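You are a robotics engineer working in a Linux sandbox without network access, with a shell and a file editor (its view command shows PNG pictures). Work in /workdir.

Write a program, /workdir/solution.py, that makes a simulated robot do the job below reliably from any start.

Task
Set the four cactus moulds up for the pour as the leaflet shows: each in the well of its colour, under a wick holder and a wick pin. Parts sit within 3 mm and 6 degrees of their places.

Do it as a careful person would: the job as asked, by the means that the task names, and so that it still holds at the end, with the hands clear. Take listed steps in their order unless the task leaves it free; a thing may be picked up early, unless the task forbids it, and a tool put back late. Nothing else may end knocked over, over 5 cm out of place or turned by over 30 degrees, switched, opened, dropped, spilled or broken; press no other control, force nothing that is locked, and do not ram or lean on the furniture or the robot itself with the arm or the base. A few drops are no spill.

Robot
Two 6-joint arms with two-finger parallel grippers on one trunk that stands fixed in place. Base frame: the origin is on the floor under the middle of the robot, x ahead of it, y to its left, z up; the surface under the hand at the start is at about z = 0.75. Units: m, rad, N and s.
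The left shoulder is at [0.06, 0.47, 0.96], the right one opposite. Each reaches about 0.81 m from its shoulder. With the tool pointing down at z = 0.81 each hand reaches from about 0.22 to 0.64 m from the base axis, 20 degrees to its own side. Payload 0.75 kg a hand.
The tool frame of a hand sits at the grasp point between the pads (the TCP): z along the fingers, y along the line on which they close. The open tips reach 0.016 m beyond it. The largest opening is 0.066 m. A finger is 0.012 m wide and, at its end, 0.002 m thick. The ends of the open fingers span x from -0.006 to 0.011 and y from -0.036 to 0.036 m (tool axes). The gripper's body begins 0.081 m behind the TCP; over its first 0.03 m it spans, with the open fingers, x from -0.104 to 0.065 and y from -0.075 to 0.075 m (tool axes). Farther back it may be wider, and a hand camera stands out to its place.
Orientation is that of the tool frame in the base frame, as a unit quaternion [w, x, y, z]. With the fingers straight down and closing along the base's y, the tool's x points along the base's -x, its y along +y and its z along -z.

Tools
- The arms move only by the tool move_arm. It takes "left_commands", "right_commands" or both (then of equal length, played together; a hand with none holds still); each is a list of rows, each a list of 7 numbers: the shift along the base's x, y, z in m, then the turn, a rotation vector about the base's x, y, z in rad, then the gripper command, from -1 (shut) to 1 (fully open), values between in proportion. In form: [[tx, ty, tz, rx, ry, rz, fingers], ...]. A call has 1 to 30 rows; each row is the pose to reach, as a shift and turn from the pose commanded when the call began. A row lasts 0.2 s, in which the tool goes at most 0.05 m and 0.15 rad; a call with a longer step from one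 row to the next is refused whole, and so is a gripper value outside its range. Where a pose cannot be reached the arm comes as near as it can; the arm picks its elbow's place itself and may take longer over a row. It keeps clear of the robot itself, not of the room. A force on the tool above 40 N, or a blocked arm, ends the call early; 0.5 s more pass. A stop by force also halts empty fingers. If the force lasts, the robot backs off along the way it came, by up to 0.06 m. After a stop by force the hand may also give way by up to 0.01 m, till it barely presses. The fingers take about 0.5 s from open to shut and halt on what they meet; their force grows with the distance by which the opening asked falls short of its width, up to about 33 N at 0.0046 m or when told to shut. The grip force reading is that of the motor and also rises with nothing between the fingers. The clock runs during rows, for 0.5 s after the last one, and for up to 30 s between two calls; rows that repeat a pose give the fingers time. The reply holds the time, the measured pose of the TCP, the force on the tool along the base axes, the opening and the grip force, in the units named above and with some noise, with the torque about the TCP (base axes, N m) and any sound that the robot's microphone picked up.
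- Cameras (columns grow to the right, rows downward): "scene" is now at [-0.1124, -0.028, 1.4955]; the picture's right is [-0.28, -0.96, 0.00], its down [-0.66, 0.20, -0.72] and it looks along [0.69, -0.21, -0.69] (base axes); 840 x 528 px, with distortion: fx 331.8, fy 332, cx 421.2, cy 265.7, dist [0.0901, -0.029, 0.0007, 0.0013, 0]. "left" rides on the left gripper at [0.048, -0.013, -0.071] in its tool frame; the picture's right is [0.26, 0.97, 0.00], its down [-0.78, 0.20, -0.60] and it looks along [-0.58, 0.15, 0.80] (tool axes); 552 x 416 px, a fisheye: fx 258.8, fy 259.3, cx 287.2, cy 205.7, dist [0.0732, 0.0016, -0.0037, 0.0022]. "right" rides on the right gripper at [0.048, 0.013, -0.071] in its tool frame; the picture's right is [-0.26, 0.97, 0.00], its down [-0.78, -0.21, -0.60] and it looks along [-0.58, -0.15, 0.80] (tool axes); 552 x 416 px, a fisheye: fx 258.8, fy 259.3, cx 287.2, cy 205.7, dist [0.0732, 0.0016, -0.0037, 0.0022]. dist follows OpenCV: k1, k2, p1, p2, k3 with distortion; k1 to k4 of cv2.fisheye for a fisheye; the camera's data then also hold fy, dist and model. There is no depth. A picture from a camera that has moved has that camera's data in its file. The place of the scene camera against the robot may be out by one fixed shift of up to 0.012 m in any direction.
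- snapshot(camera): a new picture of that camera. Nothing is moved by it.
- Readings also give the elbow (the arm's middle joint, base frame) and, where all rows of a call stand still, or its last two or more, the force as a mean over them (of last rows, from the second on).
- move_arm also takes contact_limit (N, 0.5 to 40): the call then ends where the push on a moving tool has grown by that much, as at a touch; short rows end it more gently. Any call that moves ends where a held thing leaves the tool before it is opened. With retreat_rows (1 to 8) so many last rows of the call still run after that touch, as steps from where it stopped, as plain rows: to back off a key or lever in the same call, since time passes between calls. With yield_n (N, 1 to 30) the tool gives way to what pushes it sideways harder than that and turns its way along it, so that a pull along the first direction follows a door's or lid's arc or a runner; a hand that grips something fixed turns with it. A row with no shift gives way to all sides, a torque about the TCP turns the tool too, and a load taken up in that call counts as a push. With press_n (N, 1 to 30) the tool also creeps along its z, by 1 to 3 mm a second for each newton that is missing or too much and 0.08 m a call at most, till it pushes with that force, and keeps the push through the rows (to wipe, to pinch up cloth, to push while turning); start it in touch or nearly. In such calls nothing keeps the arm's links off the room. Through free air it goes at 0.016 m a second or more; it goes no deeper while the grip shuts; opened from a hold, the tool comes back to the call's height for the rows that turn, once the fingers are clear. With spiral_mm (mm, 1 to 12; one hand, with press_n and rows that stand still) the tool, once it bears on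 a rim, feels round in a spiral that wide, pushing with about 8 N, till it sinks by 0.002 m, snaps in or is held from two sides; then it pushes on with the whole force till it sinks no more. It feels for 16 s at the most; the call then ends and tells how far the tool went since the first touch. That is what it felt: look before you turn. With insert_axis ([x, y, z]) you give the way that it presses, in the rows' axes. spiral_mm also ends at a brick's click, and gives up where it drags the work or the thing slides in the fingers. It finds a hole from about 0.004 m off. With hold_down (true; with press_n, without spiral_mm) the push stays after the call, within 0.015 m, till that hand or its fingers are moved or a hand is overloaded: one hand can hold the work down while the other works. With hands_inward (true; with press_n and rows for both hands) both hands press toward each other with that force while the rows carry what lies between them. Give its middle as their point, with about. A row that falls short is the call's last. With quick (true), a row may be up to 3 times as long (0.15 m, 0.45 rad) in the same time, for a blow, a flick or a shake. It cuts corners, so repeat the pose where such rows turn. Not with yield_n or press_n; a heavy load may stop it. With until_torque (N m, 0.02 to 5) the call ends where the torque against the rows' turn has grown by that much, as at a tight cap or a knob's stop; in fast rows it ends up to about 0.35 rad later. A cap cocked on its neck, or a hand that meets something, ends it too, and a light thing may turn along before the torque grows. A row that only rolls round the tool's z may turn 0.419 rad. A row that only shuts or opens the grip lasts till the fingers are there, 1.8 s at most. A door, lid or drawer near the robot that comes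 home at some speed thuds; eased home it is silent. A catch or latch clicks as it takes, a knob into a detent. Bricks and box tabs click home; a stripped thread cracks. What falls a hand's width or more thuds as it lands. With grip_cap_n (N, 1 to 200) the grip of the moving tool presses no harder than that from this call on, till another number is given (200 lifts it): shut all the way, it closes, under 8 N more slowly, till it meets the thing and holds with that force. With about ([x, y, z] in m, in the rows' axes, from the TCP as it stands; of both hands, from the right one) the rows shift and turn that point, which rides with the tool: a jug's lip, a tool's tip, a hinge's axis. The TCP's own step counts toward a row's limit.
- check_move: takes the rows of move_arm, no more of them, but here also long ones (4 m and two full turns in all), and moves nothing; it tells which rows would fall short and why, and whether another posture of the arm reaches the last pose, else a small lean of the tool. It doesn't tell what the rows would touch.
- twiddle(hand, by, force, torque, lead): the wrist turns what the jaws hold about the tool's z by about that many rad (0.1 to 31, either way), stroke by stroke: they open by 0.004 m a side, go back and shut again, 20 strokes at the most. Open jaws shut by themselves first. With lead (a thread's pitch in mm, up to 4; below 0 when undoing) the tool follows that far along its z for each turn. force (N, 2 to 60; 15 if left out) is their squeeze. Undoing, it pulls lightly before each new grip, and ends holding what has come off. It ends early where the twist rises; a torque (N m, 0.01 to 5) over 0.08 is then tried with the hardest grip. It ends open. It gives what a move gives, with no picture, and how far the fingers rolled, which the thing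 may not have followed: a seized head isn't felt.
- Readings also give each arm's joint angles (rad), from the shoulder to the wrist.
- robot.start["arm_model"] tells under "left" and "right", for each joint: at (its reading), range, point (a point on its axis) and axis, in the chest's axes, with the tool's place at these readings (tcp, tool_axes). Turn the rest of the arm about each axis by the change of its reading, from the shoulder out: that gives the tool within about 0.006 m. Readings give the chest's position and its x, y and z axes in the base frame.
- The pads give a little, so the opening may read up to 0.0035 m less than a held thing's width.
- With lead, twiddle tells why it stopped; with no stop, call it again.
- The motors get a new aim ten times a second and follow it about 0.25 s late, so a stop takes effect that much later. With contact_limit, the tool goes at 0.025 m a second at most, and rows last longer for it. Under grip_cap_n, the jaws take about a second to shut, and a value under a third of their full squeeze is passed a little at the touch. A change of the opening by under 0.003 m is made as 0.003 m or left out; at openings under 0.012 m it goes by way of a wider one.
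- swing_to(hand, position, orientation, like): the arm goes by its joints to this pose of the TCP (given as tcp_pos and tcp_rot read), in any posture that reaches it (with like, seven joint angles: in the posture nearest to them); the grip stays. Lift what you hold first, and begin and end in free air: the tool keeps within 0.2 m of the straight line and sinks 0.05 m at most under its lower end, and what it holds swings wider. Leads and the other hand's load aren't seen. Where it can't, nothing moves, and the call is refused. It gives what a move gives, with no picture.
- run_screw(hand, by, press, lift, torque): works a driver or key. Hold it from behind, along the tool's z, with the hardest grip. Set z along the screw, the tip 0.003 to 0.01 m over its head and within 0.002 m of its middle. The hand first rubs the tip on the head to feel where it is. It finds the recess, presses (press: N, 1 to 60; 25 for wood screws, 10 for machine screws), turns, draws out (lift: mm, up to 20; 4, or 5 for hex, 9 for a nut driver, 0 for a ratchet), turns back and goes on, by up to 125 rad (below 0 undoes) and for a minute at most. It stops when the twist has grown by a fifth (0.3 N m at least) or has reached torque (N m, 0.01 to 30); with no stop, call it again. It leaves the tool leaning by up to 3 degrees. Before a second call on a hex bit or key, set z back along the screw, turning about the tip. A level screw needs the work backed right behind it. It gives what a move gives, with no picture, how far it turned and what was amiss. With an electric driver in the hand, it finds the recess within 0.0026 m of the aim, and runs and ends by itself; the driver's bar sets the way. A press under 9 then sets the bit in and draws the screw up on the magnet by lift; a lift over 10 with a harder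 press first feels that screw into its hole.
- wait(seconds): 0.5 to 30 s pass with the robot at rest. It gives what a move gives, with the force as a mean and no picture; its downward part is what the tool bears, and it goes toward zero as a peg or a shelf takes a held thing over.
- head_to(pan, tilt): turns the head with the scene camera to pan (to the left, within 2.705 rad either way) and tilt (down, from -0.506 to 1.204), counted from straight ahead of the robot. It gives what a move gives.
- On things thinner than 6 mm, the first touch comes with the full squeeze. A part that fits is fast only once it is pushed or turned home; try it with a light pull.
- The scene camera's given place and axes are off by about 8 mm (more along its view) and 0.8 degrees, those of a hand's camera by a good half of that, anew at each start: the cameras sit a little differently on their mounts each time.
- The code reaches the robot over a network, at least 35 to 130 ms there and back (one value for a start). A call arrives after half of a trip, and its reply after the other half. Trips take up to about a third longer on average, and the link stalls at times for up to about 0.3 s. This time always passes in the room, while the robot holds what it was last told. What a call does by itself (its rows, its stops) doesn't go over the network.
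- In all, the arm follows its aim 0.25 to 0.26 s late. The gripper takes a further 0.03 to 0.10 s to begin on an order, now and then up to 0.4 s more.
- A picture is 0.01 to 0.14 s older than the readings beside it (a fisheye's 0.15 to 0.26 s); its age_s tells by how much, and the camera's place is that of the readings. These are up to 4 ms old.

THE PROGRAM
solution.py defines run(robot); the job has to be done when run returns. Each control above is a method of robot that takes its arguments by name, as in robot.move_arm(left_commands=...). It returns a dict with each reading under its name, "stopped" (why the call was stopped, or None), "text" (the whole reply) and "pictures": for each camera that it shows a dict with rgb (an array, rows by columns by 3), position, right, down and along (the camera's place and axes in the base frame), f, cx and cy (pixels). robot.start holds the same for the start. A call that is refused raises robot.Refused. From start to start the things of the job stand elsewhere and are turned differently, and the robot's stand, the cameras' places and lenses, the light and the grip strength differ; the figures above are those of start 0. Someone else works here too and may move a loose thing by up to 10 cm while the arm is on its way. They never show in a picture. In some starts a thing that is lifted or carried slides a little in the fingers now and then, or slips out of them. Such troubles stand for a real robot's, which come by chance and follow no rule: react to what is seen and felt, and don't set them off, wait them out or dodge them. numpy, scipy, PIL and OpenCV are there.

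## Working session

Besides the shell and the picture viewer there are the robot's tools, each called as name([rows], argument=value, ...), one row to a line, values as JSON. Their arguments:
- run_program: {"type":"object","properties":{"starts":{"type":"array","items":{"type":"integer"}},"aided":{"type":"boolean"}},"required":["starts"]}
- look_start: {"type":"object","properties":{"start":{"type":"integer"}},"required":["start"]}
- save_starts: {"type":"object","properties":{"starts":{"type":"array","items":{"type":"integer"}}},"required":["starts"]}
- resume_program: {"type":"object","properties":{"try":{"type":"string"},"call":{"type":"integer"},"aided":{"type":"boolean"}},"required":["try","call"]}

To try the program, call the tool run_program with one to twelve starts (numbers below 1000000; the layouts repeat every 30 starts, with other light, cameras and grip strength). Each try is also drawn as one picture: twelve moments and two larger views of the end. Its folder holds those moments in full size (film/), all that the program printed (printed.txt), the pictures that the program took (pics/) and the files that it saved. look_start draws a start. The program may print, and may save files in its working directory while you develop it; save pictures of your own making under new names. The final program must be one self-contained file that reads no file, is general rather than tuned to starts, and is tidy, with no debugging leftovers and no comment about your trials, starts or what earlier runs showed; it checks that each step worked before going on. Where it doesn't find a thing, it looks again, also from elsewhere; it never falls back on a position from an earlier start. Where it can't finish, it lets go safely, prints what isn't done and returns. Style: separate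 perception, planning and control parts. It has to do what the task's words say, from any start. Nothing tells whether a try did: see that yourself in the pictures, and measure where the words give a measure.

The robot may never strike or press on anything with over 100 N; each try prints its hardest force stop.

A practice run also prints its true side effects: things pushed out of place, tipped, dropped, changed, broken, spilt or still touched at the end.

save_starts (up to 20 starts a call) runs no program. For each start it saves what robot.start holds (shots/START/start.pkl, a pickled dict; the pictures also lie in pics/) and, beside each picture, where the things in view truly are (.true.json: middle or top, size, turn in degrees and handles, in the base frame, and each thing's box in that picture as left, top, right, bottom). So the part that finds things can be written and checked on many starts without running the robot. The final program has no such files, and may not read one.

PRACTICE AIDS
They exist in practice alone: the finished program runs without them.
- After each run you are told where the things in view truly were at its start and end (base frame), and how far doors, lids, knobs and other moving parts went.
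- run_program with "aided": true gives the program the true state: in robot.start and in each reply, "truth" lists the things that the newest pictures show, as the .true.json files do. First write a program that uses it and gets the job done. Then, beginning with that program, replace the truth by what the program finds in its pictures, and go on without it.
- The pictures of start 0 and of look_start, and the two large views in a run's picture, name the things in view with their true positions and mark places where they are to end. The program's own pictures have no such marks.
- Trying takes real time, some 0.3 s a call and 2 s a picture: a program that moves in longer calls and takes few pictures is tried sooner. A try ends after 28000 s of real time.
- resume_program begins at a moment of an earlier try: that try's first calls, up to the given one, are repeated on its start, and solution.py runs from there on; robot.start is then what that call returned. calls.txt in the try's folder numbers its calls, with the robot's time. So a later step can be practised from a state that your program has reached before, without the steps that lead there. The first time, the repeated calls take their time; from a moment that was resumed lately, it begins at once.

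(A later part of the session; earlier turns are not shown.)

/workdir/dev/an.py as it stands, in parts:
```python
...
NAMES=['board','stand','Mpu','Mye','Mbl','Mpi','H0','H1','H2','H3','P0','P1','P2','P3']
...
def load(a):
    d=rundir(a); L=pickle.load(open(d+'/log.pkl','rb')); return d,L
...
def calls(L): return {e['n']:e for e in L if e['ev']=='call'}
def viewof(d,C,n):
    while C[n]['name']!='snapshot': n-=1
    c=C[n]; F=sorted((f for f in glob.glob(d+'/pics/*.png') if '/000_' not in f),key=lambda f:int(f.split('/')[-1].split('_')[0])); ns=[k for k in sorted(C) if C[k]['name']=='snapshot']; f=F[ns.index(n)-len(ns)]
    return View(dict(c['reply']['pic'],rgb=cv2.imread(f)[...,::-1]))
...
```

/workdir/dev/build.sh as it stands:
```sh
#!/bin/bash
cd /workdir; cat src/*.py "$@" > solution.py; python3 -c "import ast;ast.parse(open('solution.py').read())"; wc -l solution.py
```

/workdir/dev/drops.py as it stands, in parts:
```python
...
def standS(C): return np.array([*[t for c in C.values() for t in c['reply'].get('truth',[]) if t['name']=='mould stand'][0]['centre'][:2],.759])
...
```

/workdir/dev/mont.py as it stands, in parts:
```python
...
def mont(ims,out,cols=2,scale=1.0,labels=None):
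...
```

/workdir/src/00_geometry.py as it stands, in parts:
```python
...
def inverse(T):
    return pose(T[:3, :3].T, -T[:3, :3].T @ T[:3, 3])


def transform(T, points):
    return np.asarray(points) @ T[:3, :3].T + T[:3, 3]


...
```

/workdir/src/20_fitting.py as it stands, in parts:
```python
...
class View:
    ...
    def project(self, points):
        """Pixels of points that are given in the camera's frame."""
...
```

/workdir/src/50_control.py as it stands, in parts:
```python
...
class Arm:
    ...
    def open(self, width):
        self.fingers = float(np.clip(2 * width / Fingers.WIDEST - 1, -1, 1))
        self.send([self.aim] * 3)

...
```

View /workdir/v/a.png

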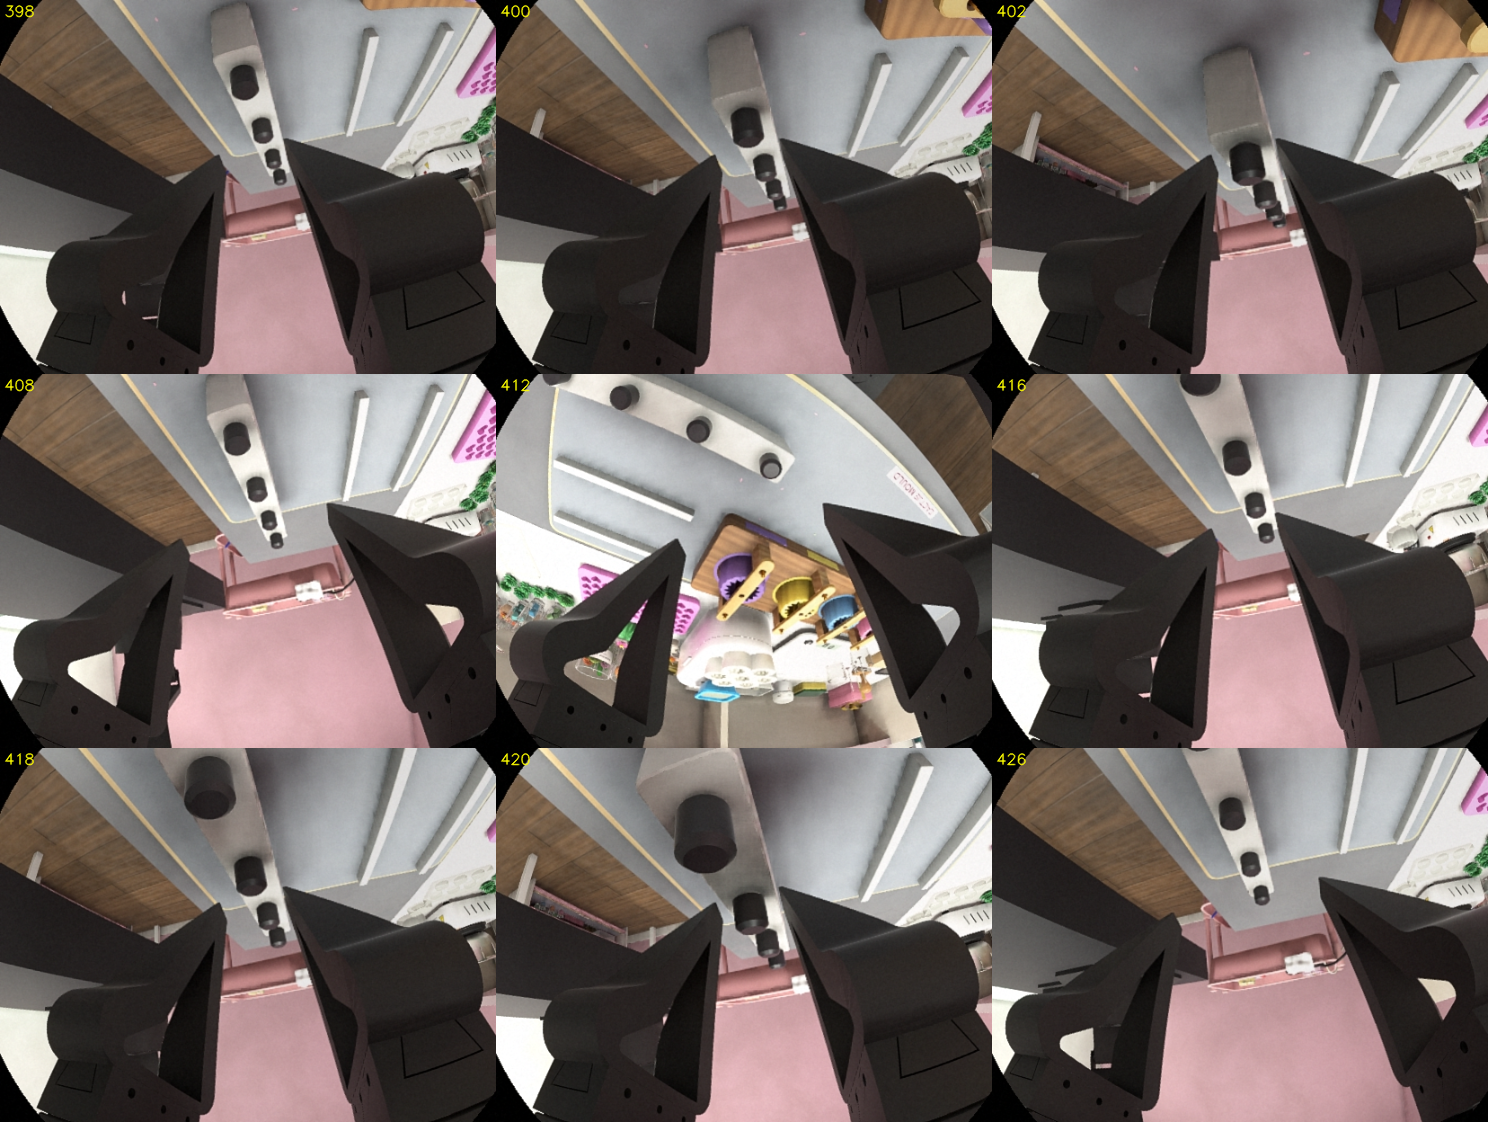

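```bash
cd /workdir; dev/build.sh dev/hook.py
```

```text
2041 solution.py
```

run_program(starts=[112], aided=true)

```text
start 112: the program ran to its end; ended at 1013 s after 600 calls; force stops 0; side effects: none; picture: runs/020_start112/film.png
truly, at the start (base frame, m): pink cactus mould middle [0.465, 0.285, 0.779], turned -90.0 degrees; three-hole wick holder middle [0.465, -0.23, 0.773], turned -90.0 degrees; wick pin middle [0.335, -0.19, 0.792], turned -90.0 degrees; blue cactus mould middle [0.365, 0.285, 0.779], turned -90.0 degrees; three-hole wick holder middle [0.465, -0.27, 0.773], turned -90.0 degrees; wick pin middle [0.335, -0.24, 0.792], turned -90.0 degrees; yellow cactus mould middle [0.465, 0.197, 0.779], turned -90.0 degrees; three-hole wick holder middle [0.465, -0.31, 0.773], turned -90.0 degrees; wick pin middle [0.335, -0.29, 0.792], turned -90.0 degrees; purple cactus mould middle [0.365, 0.197, 0.779], turned -90.0 degrees; three-hole wick holder middle [0.465, -0.35, 0.773], turned -90.0 degrees; wick pin middle [0.335, -0.34, 0.792], turned -90.0 degrees; cactus mould board middle [0.405, -0.02, 0.778], turned -90.0 degrees; mould stand middle [0.465, -0.02, 0.789], turned -90.0 degrees; seven-cup succulent mould middle [0.611, -0.063, 0.836], turned -80.0 degrees; kitchen scale tare button middle [0.589, 0.07, 0.769], slid to -0.0 (shut 0.0, open 0.002)
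truly, at the end (base frame, m): pink cactus mould middle [0.466, 0.099, 0.787], turned -90.0 degrees; three-hole wick holder middle [0.465, 0.099, 0.81], turned -90.0 degrees; wick pin middle [0.466, -0.061, 0.799], turned -91.0 degrees; blue cactus mould middle [0.466, 0.019, 0.787], turned -90.0 degrees; three-hole wick holder middle [0.465, 0.019, 0.81], turned -90.0 degrees; wick pin middle [0.466, 0.1, 0.799], turned 57.0 degrees; yellow cactus mould middle [0.466, -0.061, 0.787], turned -90.0 degrees; three-hole wick holder middle [0.465, -0.06, 0.81], turned -90.0 degrees; wick pin middle [0.465, 0.02, 0.799], turned -89.0 degrees; purple cactus mould middle [0.465, -0.14, 0.787], turned -92.0 degrees; three-hole wick holder middle [0.466, -0.141, 0.81], turned -90.0 degrees; wick pin middle [0.465, -0.141, 0.799], turned -87.0 degrees; cactus mould middle [0.587, -0.588, 0.769], turned -90.0 degrees; small flower mould middle [0.584, -0.533, 0.756], turned -65.0 degrees; brown mailer box middle [0.602, 0.4, 0.763], turned -88.0 degrees; flat daisy mould middle [0.623, -0.461, 0.755], turned -77.0 degrees
truly, parts that move: kitchen scale tare button slides from 0 (shut) to 2 (open) mm: -0 at the start, -0 to -0 on the way, -0 at the end; heat dial turns from 0 (shut) to 252 (open) degrees: 0 at the start, 0 to 0 on the way, 0 at the end; tool case lid turns from 0 (shut) to 100 (open) degrees: -0 at the start, -0 to -0 on the way, -0 at the end
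438 advance: a part isn't where it seemed to be
449 advance: a part isn't where it seemed to be
458 advance: a part isn't where it seemed to be
467 advance: a part isn't where it seemed to be
478 advance: a part isn't where it seemed to be
526 advance: a part isn't where it seemed to be
calls 600 cpu 67 mishaps 6
```

```bash
cd /workdir; python3 dev/an.py show 020_start112 0 12 | cut -c1-220; python3 dev/an.py show 020_start112 385 490 | cut -c1-200; python3 - <<'E'
exec(open('/workdir/dev/an.py').read().split('\nif __name__')[0])
d,L=load('020_start112')
for e in L:
    if e['ev']=='survey' and e['n']<10:
        for k,b in enumerate(e['bodies']): print(NAMES[k], None if b[0] is None else (b[0][:3,3]*1e3, b[0][:3,2]))
E
```

```text
1 swing_to None
2 swing_to None
3 head_to None
3 # survey True
4 # calibrate 
5  mv r   F [97.1 309.3 -105.9] err [-0.6 -0.9 0.1] 0.1° w 66.0 F [-2.2 -1.8 0.4]
6 mount True [51.4 15.0 -73.0]
6 look [12.7 -7.3 -1.1] 3.3° board:100 stand:86 
6 # calibrate 
7  mv r   F [-109.6 -301.4 110.9] err [0.3 -1.5 -0.6] 0.3° w 66.0 F [0.9 0.5 -2.0]
8 swing_to None
9  mv l   F [109.2 -357.3 -106.6] err [0.1 -1.2 1.1] 0.3° w 66.0 F [-1.7 1.1 -0.2]
10 mount True [53.2 -9.5 -79.0]
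10 look [13.8 -5.8 1.9] 3.2° board:76 stand:76 
===== ('Mould', 'purple')
--- pick Mpu left [379.0 193.4 759.0] lean 8
11  mv l   F [-44.1 36.6 -81.4] err [-0.4 0.5 1.1] 0.3° w 66.0 F [1.1 -1.1 0.8]
13 look [-0.2 0.4 -0.2] 0.5° board:100 stand:85 
387 look [-0.5 0.1 0.4] 0.2° board:100 
388  mv r   F [2.4 1.6 -29.4] err [-0.5 0.2 -0.2] 0.3° w 28.5 F [-1.0 -0.1 0.9]
389 look [-0.1 0.3 0.2] 0.1° board:90 
390  mv r g F [0.4 -0.4 -17.0] err [0.3 0.8 0.2] 0.2° w 28.5 F [0.0 0.1 1.1]
391 look [0.2 0.2 -0.1] 0.1° board:85 
392 shut w 12.9 f 13.5
393  mv r g   [0.0 0.0 56.0] err [-0.8 -0.2 -0.4] 0.5° w 12.9 F [0.5 0.2 -2.4]
394 look [-0.1 -0.3 0.0] 0.2° board:95 load:97 dload [0.1 -0.5 -0.1 0.1 0.2 0.2] togoal [-131.9 -101.1 9.3] tilt 0.5 E[0.1 -1.3 0.3] t0
--- place [0.3 119.5 10.5]
395  mv r   F [0.0 0.0 16.3] err [-1.4 -0.9 -0.8] 0.3° w 12.9 F [0.4 -0.4 -1.3]
397  mv r   F [133.6 330.3 2.7] err [2.4 0.4 4.1] 0.4° w 12.9 F [0.9 1.5 1.9]
398  mv r   F [-2.4 -0.4 -4.1] err [-0.4 -2.1 -5.8] 0.5° w 12.9 F [4.3 4.1 -0.1]
399 look [-0.1 0.3 0.5] 0.2° board:92 stand:93 load:86 dload [-0.0 -0.0 0.0 -0.1 -0.0 0.1] togoal [-1.1 -2.3 60.6] tilt 0.5 E[1.4 1.4 1.2] t1
400  mv r g F [0.7 2.0 -7.7] err [-1.2 -0.7 -1.6] 0.5° w 12.9 F [-1.4 -1.6 1.5]
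401 look [-0.1 -0.0 -0.2] 0.0° board:96 stand:92 load:86 dload [-0.1 -0.2 0.0 -0.0 -0.0 0.1] togoal [-1.6 -1.5 51.2] tilt 0.6 E[0.8 0.3 0.7] t1
402  mv r g F [1.3 0.9 -4.2] err [-1.3 0.2 -3.4] 0.1° w 12.9 F [0.1 0.3 0.8]
403 look [-0.1 0.1 -0.1] 0.1° board:100 stand:89 load:89 dload [0.0 0.0 -0.0 -0.0 0.0 0.0] togoal [-1.5 0.2 43.6] tilt 0.2 E[0.9 0.7 0.1] t0
404  mv r g   [0.0 0.0 16.4] err [-0.3 0.1 -1.8] 0.2° w 12.9 F [0.5 0.7 -1.7]
405 look [-0.0 0.1 -0.2] 0.1° board:100 stand:91 load:90 dload [-0.0 -0.2 -0.0 0.0 -0.0 0.0] togoal [-2.1 0.1 58.0] tilt 0.4 E[0.3 0.7 0.5] t0
406  mv r g F [1.8 -0.3 -5.0] err [-1.7 -0.0 0.5] 0.2° w 12.9 F [-0.9 -1.8 0.0]
407 look [0.1 0.2 0.0] 0.1° board:96 stand:93 load:84 dload [-0.0 -0.0 0.0 -0.0 -0.0 0.0] togoal [-1.5 -0.0 53.5] tilt 0.1 E[0.8 0.6 0.1] t0
408  mv r g F [1.6 -0.1 -6.6] err [-0.3 0.6 0.3] 0.1° w 12.9 F [-1.9 -2.1 0.6]
409 look [0.1 -0.1 -0.0] 0.1° board:100 stand:91 load:82 dload [-0.0 -0.0 -0.0 0.0 -0.0 -0.0] togoal [-0.1 0.2 47.3] tilt 0.1 E[1.1 0.8 0.9] t0
410  mv r g   [0.2 -0.3 -9.3] err [0.5 1.3 1.4] 0.2° w 12.9 F [0.0 -1.3 1.8]
411 look [0.0 0.0 0.1] 0.0° board:96 stand:77 load:91 dload [0.0 0.0 -0.0 -0.0 0.0 -0.0] togoal [0.8 1.5 39.5] tilt 0.2 E[1.0 1.0 0.1] t0
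412  mv r g   [-0.6 -1.4 -37.5] err [1.6 1.0 3.6] 0.3° w 12.9 F [-1.1 -0.9 1.6]
413 look [0.2 0.1 -0.1] 0.3° stand:86 load:92 dload [0.0 -0.0 -0.0 -0.0 0.0 -0.1] togoal [2.0 1.6 5.5] tilt 0.2 E[1.2 1.0 -0.0] t1
414  mv r g   [0.0 0.0 54.5] err [1.2 -0.6 -0.2] 0.7° w 12.9 F [1.1 1.4 -2.2]
415 look [-0.3 0.3 -0.1] 0.2° board:92 stand:90 load:93 dload [-0.1 -0.1 0.0 0.1 -0.0 0.0] togoal [2.6 1.3 59.7] tilt 0.2 E[0.8 0.7 0.3] t1
416  mv r g F [-2.4 -1.1 -6.7] err [1.7 0.4 1.9] 0.5° w 12.9 F [1.9 2.7 -1.1]
417 look [0.1 0.1 0.1] 0.0° board:92 stand:97 load:93 dload [-0.0 0.0 0.0 -0.0 -0.0 -0.0] togoal [2.2 0.7 55.0] tilt 0.5 E[1.3 1.1 0.6] t1
418  mv r g F [-1.8 -0.4 -8.0] err [0.6 -1.0 -0.7] 0.4° w 12.9 F [-0.4 0.0 1.0]
419 look [0.1 -0.1 0.1] 0.1° board:92 stand:90 load:90 dload [-0.0 -0.0 -0.0 0.0 0.0 -0.0] togoal [0.8 -1.3 46.4] tilt 0.1 E[1.1 1.2 -0.1] t1
420  mv r g   [0.0 0.0 13.6] err [-0.9 -0.8 -3.3] 0.3° w 12.9 F [1.2 1.2 -2.3]
421 look [-0.1 0.2 -0.2] 0.1° board:92 stand:89 load:92 dload [-0.0 -0.0 0.0 0.0 -0.0 0.0] togoal [-0.6 -2.1 56.5] tilt 0.3 E[0.8 0.4 0.0] t2
422  mv r g F [0.4 2.0 -3.5] err [0.0 0.1 1.5] 0.1° w 12.9 F [-2.9 -3.9 0.7]
423 look [0.3 0.2 0.4] 0.1° board:92 stand:88 load:90 dload [-0.0 -0.1 -0.0 0.0 -0.0 0.0] togoal [0.2 0.2 55.0] tilt 0.1 E[0.5 0.7 0.5] t1
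424  mv r g F [-0.3 -0.2 -8.0] err [0.7 0.3 0.7] 0.4° w 12.9 F [0.2 0.9 0.9]
425 look [-0.1 0.1 -0.1] 0.1° board:96 stand:95 load:89 dload [-0.0 0.0 -0.0 -0.0 0.0 -0.1] togoal [0.8 0.6 47.6] tilt 0.3 E[0.9 1.0 0.2] t1
426  mv r g   [-0.5 -0.3 -9.6] err [-0.1 0.4 -3.1] 0.4° w 12.9 F [-1.9 -4.1 1.3]
427 look [0.1 0.1 0.1] 0.1° board:100 stand:93 load:85 dload [-0.0 -0.0 -0.0 0.0 0.0 -0.0] togoal [-0.1 0.3 34.9] tilt 0.3 E[1.3 1.0 0.4] t1
428  mv r g   [-0.1 -0.6 -32.9] err [-0.3 1.2 0.0] 0.3° w 12.9 F [0.0 -1.0 0.9]
429 look [0.3 0.0 -0.2] 0.2° stand:94 load:71 dload [-0.0 -0.0 -0.0 -0.0 0.0 -0.0] togoal [-0.1 1.0 1.7] tilt 0.3 E[1.2 1.7 0.3] t1
431  mv r g F [0.0 0.0 30.0] err [0.2 0.4 -0.3] 0.1° w 20.9 F [0.9 1.0 -1.5]
432 look [0.0 0.1 -0.2] 0.1° board:83 stand:95 
432 accept P2 True [0.1 120.0 10.0] tilt 0.4
===== ('Pin', 'blue')
432 # examine 
434  mv r   F [-176.5 -611.9 168.2] err [-0.6 -0.9 -2.8] 0.6° w 20.9 F [-1.9 0.1 -1.2]
435 swing_to None
436  mv l   F [-57.5 -299.3 -192.1] err [-0.3 -0.2 0.7] 0.1° w 20.5 F [0.5 1.4 0.9]
438 look [0.2 -0.0 0.9] 0.2° board:100 stand:86 H2:50 
438 find P3 False False
438 MISHAP a part isn't where it seemed to be
438 # recover 
439  mv l g   [0.0 0.0 61.8] err [-0.2 -0.9 1.1] 0.2° w 66.0 F [-0.9 0.2 -2.2]
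440 swing_to None
442 look [0.4 -0.0 0.5] 0.3° board:98 stand:84 
442 find P3 False False
443  mv l   F [0.0 0.0 84.7] err [0.0 -1.1 -1.1] 0.3° w 66.0 F [0.5 -0.4 -2.1]
444  mv l   F [44.9 305.7 48.4] err [-0.9 0.3 -1.1] 0.5° w 66.0 F [-1.6 -0.8 -1.3]
445 swing_to None
445 # survey True
446 find P3 True [254.7 -547.6 756.7][-1.4 9.9 0.0]
===== ('Pin', 'blue')
446 # examine 
447  mv r   F [-43.1 13.4 -185.8] err [0.4 -0.1 1.2] 0.1° w 20.9 F [0.5 -0.1 1.9]
449 look [0.1 0.5 0.5] 0.1°  
449 find P3 False False
449 MISHAP a part isn't where it seemed to be
449 # recover 
451  mv r g   [0.0 0.0 143.1] err [0.3 -0.8 -0.7] 0.4° w 65.9 F [0.1 0.4 -1.1]
452 swing_to None
454 look [0.6 0.5 -0.2] 0.1° board:97 
454 find P3 True [248.9 -368.6 809.8][0.1 0.9 -10.0]
===== ('Pin', 'blue')
454 # examine 
455  mv r   F [6.3 140.5 -43.2] err [-2.4 -0.7 0.9] 0.6° w 65.9 F [-1.5 -0.9 0.1]
456  mv r   F [2.4 0.7 -99.9] err [0.6 1.3 0.2] 0.1° w 65.9 F [0.4 0.8 2.1]
458 look [0.0 0.6 -0.4] 0.3° board:88 stand:100 
458 find P3 False False
458 MISHAP a part isn't where it seemed to be
458 # recover 
460  mv r g   [0.0 0.0 141.8] err [1.0 -0.4 -1.1] 0.4° w 65.9 F [0.1 0.7 -2.6]
461 swing_to None
463 look [-0.8 0.7 0.3] 0.2° board:96 stand:100 
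463 find P3 True [248.9 -524.4 810.1][-0.1 -0.3 -10.0]
===== ('Pin', 'blue')
463 # examine 
464  mv r   F [-12.1 -175.6 -29.2] err [0.4 0.3 -2.1] 0.5° w 65.9 F [-2.3 0.7 -0.9]
465  mv r   F [-0.4 -0.3 -109.7] err [1.0 -1.1 1.1] 0.3° w 65.9 F [1.0 -0.7 1.3]
467 look [-0.0 0.4 0.3] 0.1° board:100 
467 find P3 False False
467 MISHAP a part isn't where it seemed to be
467 # recover 
469  mv r g   [0.0 0.0 166.1] err [0.2 -1.0 -1.7] 0.4° w 65.9 F [0.4 -0.9 -2.0]
470 swing_to None
472 look [0.4 0.3 0.2] 0.1° board:99 
472 find P3 False False
473  mv r   F [42.0 25.0 23.4] err [1.0 -0.4 -1.4] 0.2° w 65.9 F [-1.5 -0.3 -1.9]
474 swing_to None
474 # survey True
475 find P3 True [345.7 -195.1 762.0][-0.0 -0.0 10.0]
===== ('Pin', 'blue')
475 # examine 
476  mv r   F [53.0 318.6 -128.4] err [0.1 1.2 2.1] 0.3° w 65.9 F [-2.0 -2.0 0.4]
478 look [-0.3 0.7 0.4] 0.1° board:96 stand:87 
478 find P3 False False
478 MISHAP a part isn't where it seemed to be
478 # recover 
479  mv r g   [0.0 0.0 30.0] err [-0.3 0.6 -1.1] 0.1° w 65.9 F [1.6 0.6 -2.3]
480 swing_to None
482 look [0.2 0.2 0.2] 0.1° board:95 stand:90 
482 find P3 True [518.7 7.5 814.3][-9.6 -2.7 0.3]
===== ('Pin', 'blue')
482 # examine 
483  mv r   F [114.9 177.3 -31.6] err [2.5 -1.4 -0.1] 0.1° w 65.9 F [-3.0 -3.9 0.2]
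485 look [0.4 0.2 -0.1] 0.3° stand:91 
485 find P3 True [526.7 -138.3 814.4][-9.9 1.3 -0.4]
--- pick P1 right [344.1 -293.0 762.1] lean 16
486  mv r   F [-131.2 -267.8 -26.8] err [0.5 -0.0 -2.1] 0.5° w 65.9 F [2.2 1.5 -0.2]
488 look [-0.2 0.4 0.2] 0.2° board:98 stand:94 P3:38 
489  mv r   F [-0.5 0.8 -25.8] err [-3.0 -0.6 -1.5] 0.2° w 28.2 F [-0.1 -0.4 1.4]
490 look [0.1 -0.3 0.4] 0.1° board:91 stand:95 P3:44 
491  mv r g F [2.9 1.0 -15.8] err [0.7 0.0 1.3] 0.3° w 28.2 F [0.8 0.8 0.8]
board (array([416.73, -23.51, 759.  ]), array([-0., -0.,  1.]))
stand (array([475.05, -27.36, 759.  ]), array([0., 0., 1.]))
Mpu (array([380.19, 191.21, 759.  ]), array([ 0., -0.,  1.]))
Mye (array([480.07, 191.81, 759.  ]), array([0., 0., 1.]))
Mbl (array([381.32, 280.52, 759.  ]), array([ 0., -0.,  1.]))
Mpi (array([481.33, 280.06, 759.01]), array([0., 0., 1.]))
H0 (array([ 473.26, -313.54,  771.  ]), array([ 0., -0.,  1.]))
H1 (array([ 473.84, -234.18,  771.  ]), array([ 0., -0.,  1.]))
H2 (array([ 474.75, -274.35,  771.  ]), array([0., 0., 1.]))
H3 (array([ 472.82, -352.86,  770.98]), array([ 0.03, -0.  ,  1.  ]))
P0 (array([ 343.84, -344.8 ,  762.  ]), array([ 0., -0.,  1.]))
P1 (array([ 346.12, -295.11,  762.  ]), array([-0.,  0.,  1.]))
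P2 (array([ 346.94, -245.82,  762.  ]), array([-0.,  0.,  1.]))
P3 (array([228.71, 267.97, 757.01]), array([ 0.17, -0.99, -0.01]))
```

```bash
cd /workdir; cat dev/drops.py; cat dev/t1.py | head -30; python3 - <<'E'
exec(open('/workdir/dev/an.py').read().split('\nif __name__')[0])
d,L=load('018_start37'); C=calls(L)
for t in C[499]['reply']['truth']:
    if 'pin' in t['name']: print(t)
E
```

```text
# lists events round lost parts, with the truth of whatever is out of its usual places
exec(open('/workdir/dev/an.py').read().split('\nif __name__')[0])
def odd(C,n,S):
    while n>0 and not C[n]['reply'].get('truth'): n-=1
    out=[]
    for t in C[n]['reply'].get('truth',[]):
        k={'cactus mould':'M','wick holder':'H','wick pin':'P'}.get(' '.join(t['name'].split()[-2:]))
        if not k or t['name']=='cactus mould': continue
        c=(np.array(t['centre'])-S)*1e3
        home=[(0,y,z) for y in(-120,-40,40,120) for z in(28,51,40)]+[(0,-210-40*i,14.5) for i in range(4)]+[(-130,-170-50*i,33) for i in range(4)]+[(x,y,20) for x in(0,-100) for y in(217,305)]
        if np.linalg.norm(home-c,axis=1).min()>3.5 or t['tilt']>3: out.append(k+f1(c)+'t%d y%d'%(t['tilt'],t['yaw']))
    return ' '.join(out)
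def standS(C): return np.array([*[t for c in C.values() for t in c['reply'].get('truth',[]) if t['name']=='mould stand'][0]['centre'][:2],.759])
if __name__=='__main__':
    d,L=load(sys.argv[1]); C=calls(L); S=standS(C); n0,n1=(list(map(int,sys.argv[2:]))+[0,1e9][len(sys.argv)-2:])[:2]; last=None
    for e in L:
        n=e.get('n',0)
        if e['ev'] in('look','survey') and e.get('bodies') and e['bodies'][1][0] is not None: ST=e['bodies'][1][0]
        if not max(n0,7)<=n<=n1: continue
        if e['ev']=='mishap': print(n,'MISHAP',e['text'][-300:])
        elif e['ev']=='find':
            s=''
            if e['found']:
                T=inverse(ST)@e['at'][0]; s=f1(transform(T,[0,0,SH[e['part']].HEIGHT/2])*1e3)+'t%d z%d x%d'%(angle_between(T[:3,2],Z)/DEG,heading(T[:3,2])/DEG,heading(T[:3,0])/DEG)
            o=odd(C,n,S); print(n,'  find',NAMES[e['part']],C[n]['kw'].get('camera'),s or '-','| '+o if o!=last else ''); last=o
        elif e['ev']=='pick': print(e['n0'],'pick',NAMES[e['part']],e['side'],'tilt %d'%(angle_between(e['at'][:3,2],Z)/DEG),'lean %d'%(np.arccos(-(e['at']@e['grasp'])[2,2])/DEG))
        elif e['ev']=='place': print(e['n0'],'place',f1((inverse(ST)@e['goal'])[:3,3]*1e3),'tilt %d'%(angle_between(e['goal'][:3,2],Z)/DEG))
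        elif e['ev'] in('examine','search','calibrate','set_down','inspect'): print(e['n0'],'#',e['ev'])
import sys; A=sys.argv[1:]; sys.argv=['x','none']
exec(open('/workdir/dev/an.py').read())
for run in A:
    d,L=load(run); C=calls(L); n=[k for k in sorted(C) if C[k]['name']=='snapshot' and C[k]['kw']['camera']=='scene'][0]
    v=viewof(d,C,n); sc=Scene(); ey=Eyes(None,sc); ey.picture=lambda c: v; t=time.time(); ok=ey.survey(); t=time.time()-t
    K=kit((0,0)); K=[inverse(K[0].at)@b.at for b in K[2:]]; out=[]
    for part in sc.parts:
        if part in sc.lost: out.append('LOST'); continue
        rel=inverse(sc.stand.at)@part.at; e=min(((rel-k)[:3,3] for k in K),key=np.linalg.norm)
        out.append('%.0f/%.0f'%(np.linalg.norm(e)*1e3,angle_between(rel[:3,2],Z)/DEG))
    print(run,ok,f1(sc.stand.at[:2,3]*1e3),' '.join(out),'t %.1f'%t)
{'name': 'pink cactus mould', 'centre': [0.416, 0.05, 0.787], 'size': [0.051, 0.051, 0.04], 'yaw': -90.0, 'tilt': 0, 'foot_top_z': [0.767, 0.807]}
{'name': 'wick pin', 'centre': [0.285, -0.24, 0.792], 'size': [0.014, 0.014, 0.06], 'yaw': -92.0, 'tilt': 0, 'foot_top_z': [0.761, 0.822]}
{'name': 'wick pin', 'centre': [0.333, -0.098, 0.766], 'size': [0.014, 0.014, 0.06], 'yaw': -121.0, 'tilt': 90, 'foot_top_z': [0.757, 0.774]}
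{'name': 'wick pin', 'centre': [0.285, -0.34, 0.792], 'size': [0.014, 0.014, 0.06], 'yaw': -90.0, 'tilt': 0, 'foot_top_z': [0.761, 0.822]}
{'name': 'wick pin', 'centre': [0.285, -0.39, 0.792], 'size': [0.014, 0.014, 0.06], 'yaw': -90.0, 'tilt': 0, 'foot_top_z': [0.761, 0.822]}
```

```bash
cd /workdir; cat > dev/pc.py <<'E'
exec(open('/workdir/dev/drops.py').read().split('\nif __name__')[0])
rng=np.random.default_rng(1); ims=[]; labs=[]
for r in sys.argv[1:]:
    d,L=load(r); C=calls(L); S=standS(C); got=[]
    for e in L:
        if e['ev']=='look' and e.get('camera') is not None:
            for t in C[e['n']]['reply'].get('truth',[]):
                if t['name']=='wick pin':
                    p=transform(e['bodies'][1][0],np.array(t['centre'])-S+(Z*.022 if t['tilt']<45 else 0)); q=transform(inverse(e['camera']),p)
                    if .12<np.linalg.norm(q)<.25 and q[2]>0.1: got.append((t['tilt']>8,rng.random(),e['n'],q))
    got.sort(key=lambda g:g[1]); sel=[g for g in got if g[0]][:6]; sel+=[g for g in got if not g[0]][:3]
    for _,_,n,q in sel:
        v=viewof(d,C,n); u=v.project(q); im=cv2.getRectSubPix(np.ascontiguousarray(v.rgb[...,::-1]),(100,100),tuple(map(float,u))); ims.append(cv2.resize(im,(160,160),interpolation=cv2.INTER_CUBIC)); labs.append(r[-2:]+':%d'%n)
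mont(ims,'/workdir/v/a.png',9,1,labs)
E
python3 dev/pc.py 017_start1 018_start35 018_start37 018_start47 017_start0 017_start3 017_start4 016_start27 016_start28 020_start112
```

```text
(no output)
```

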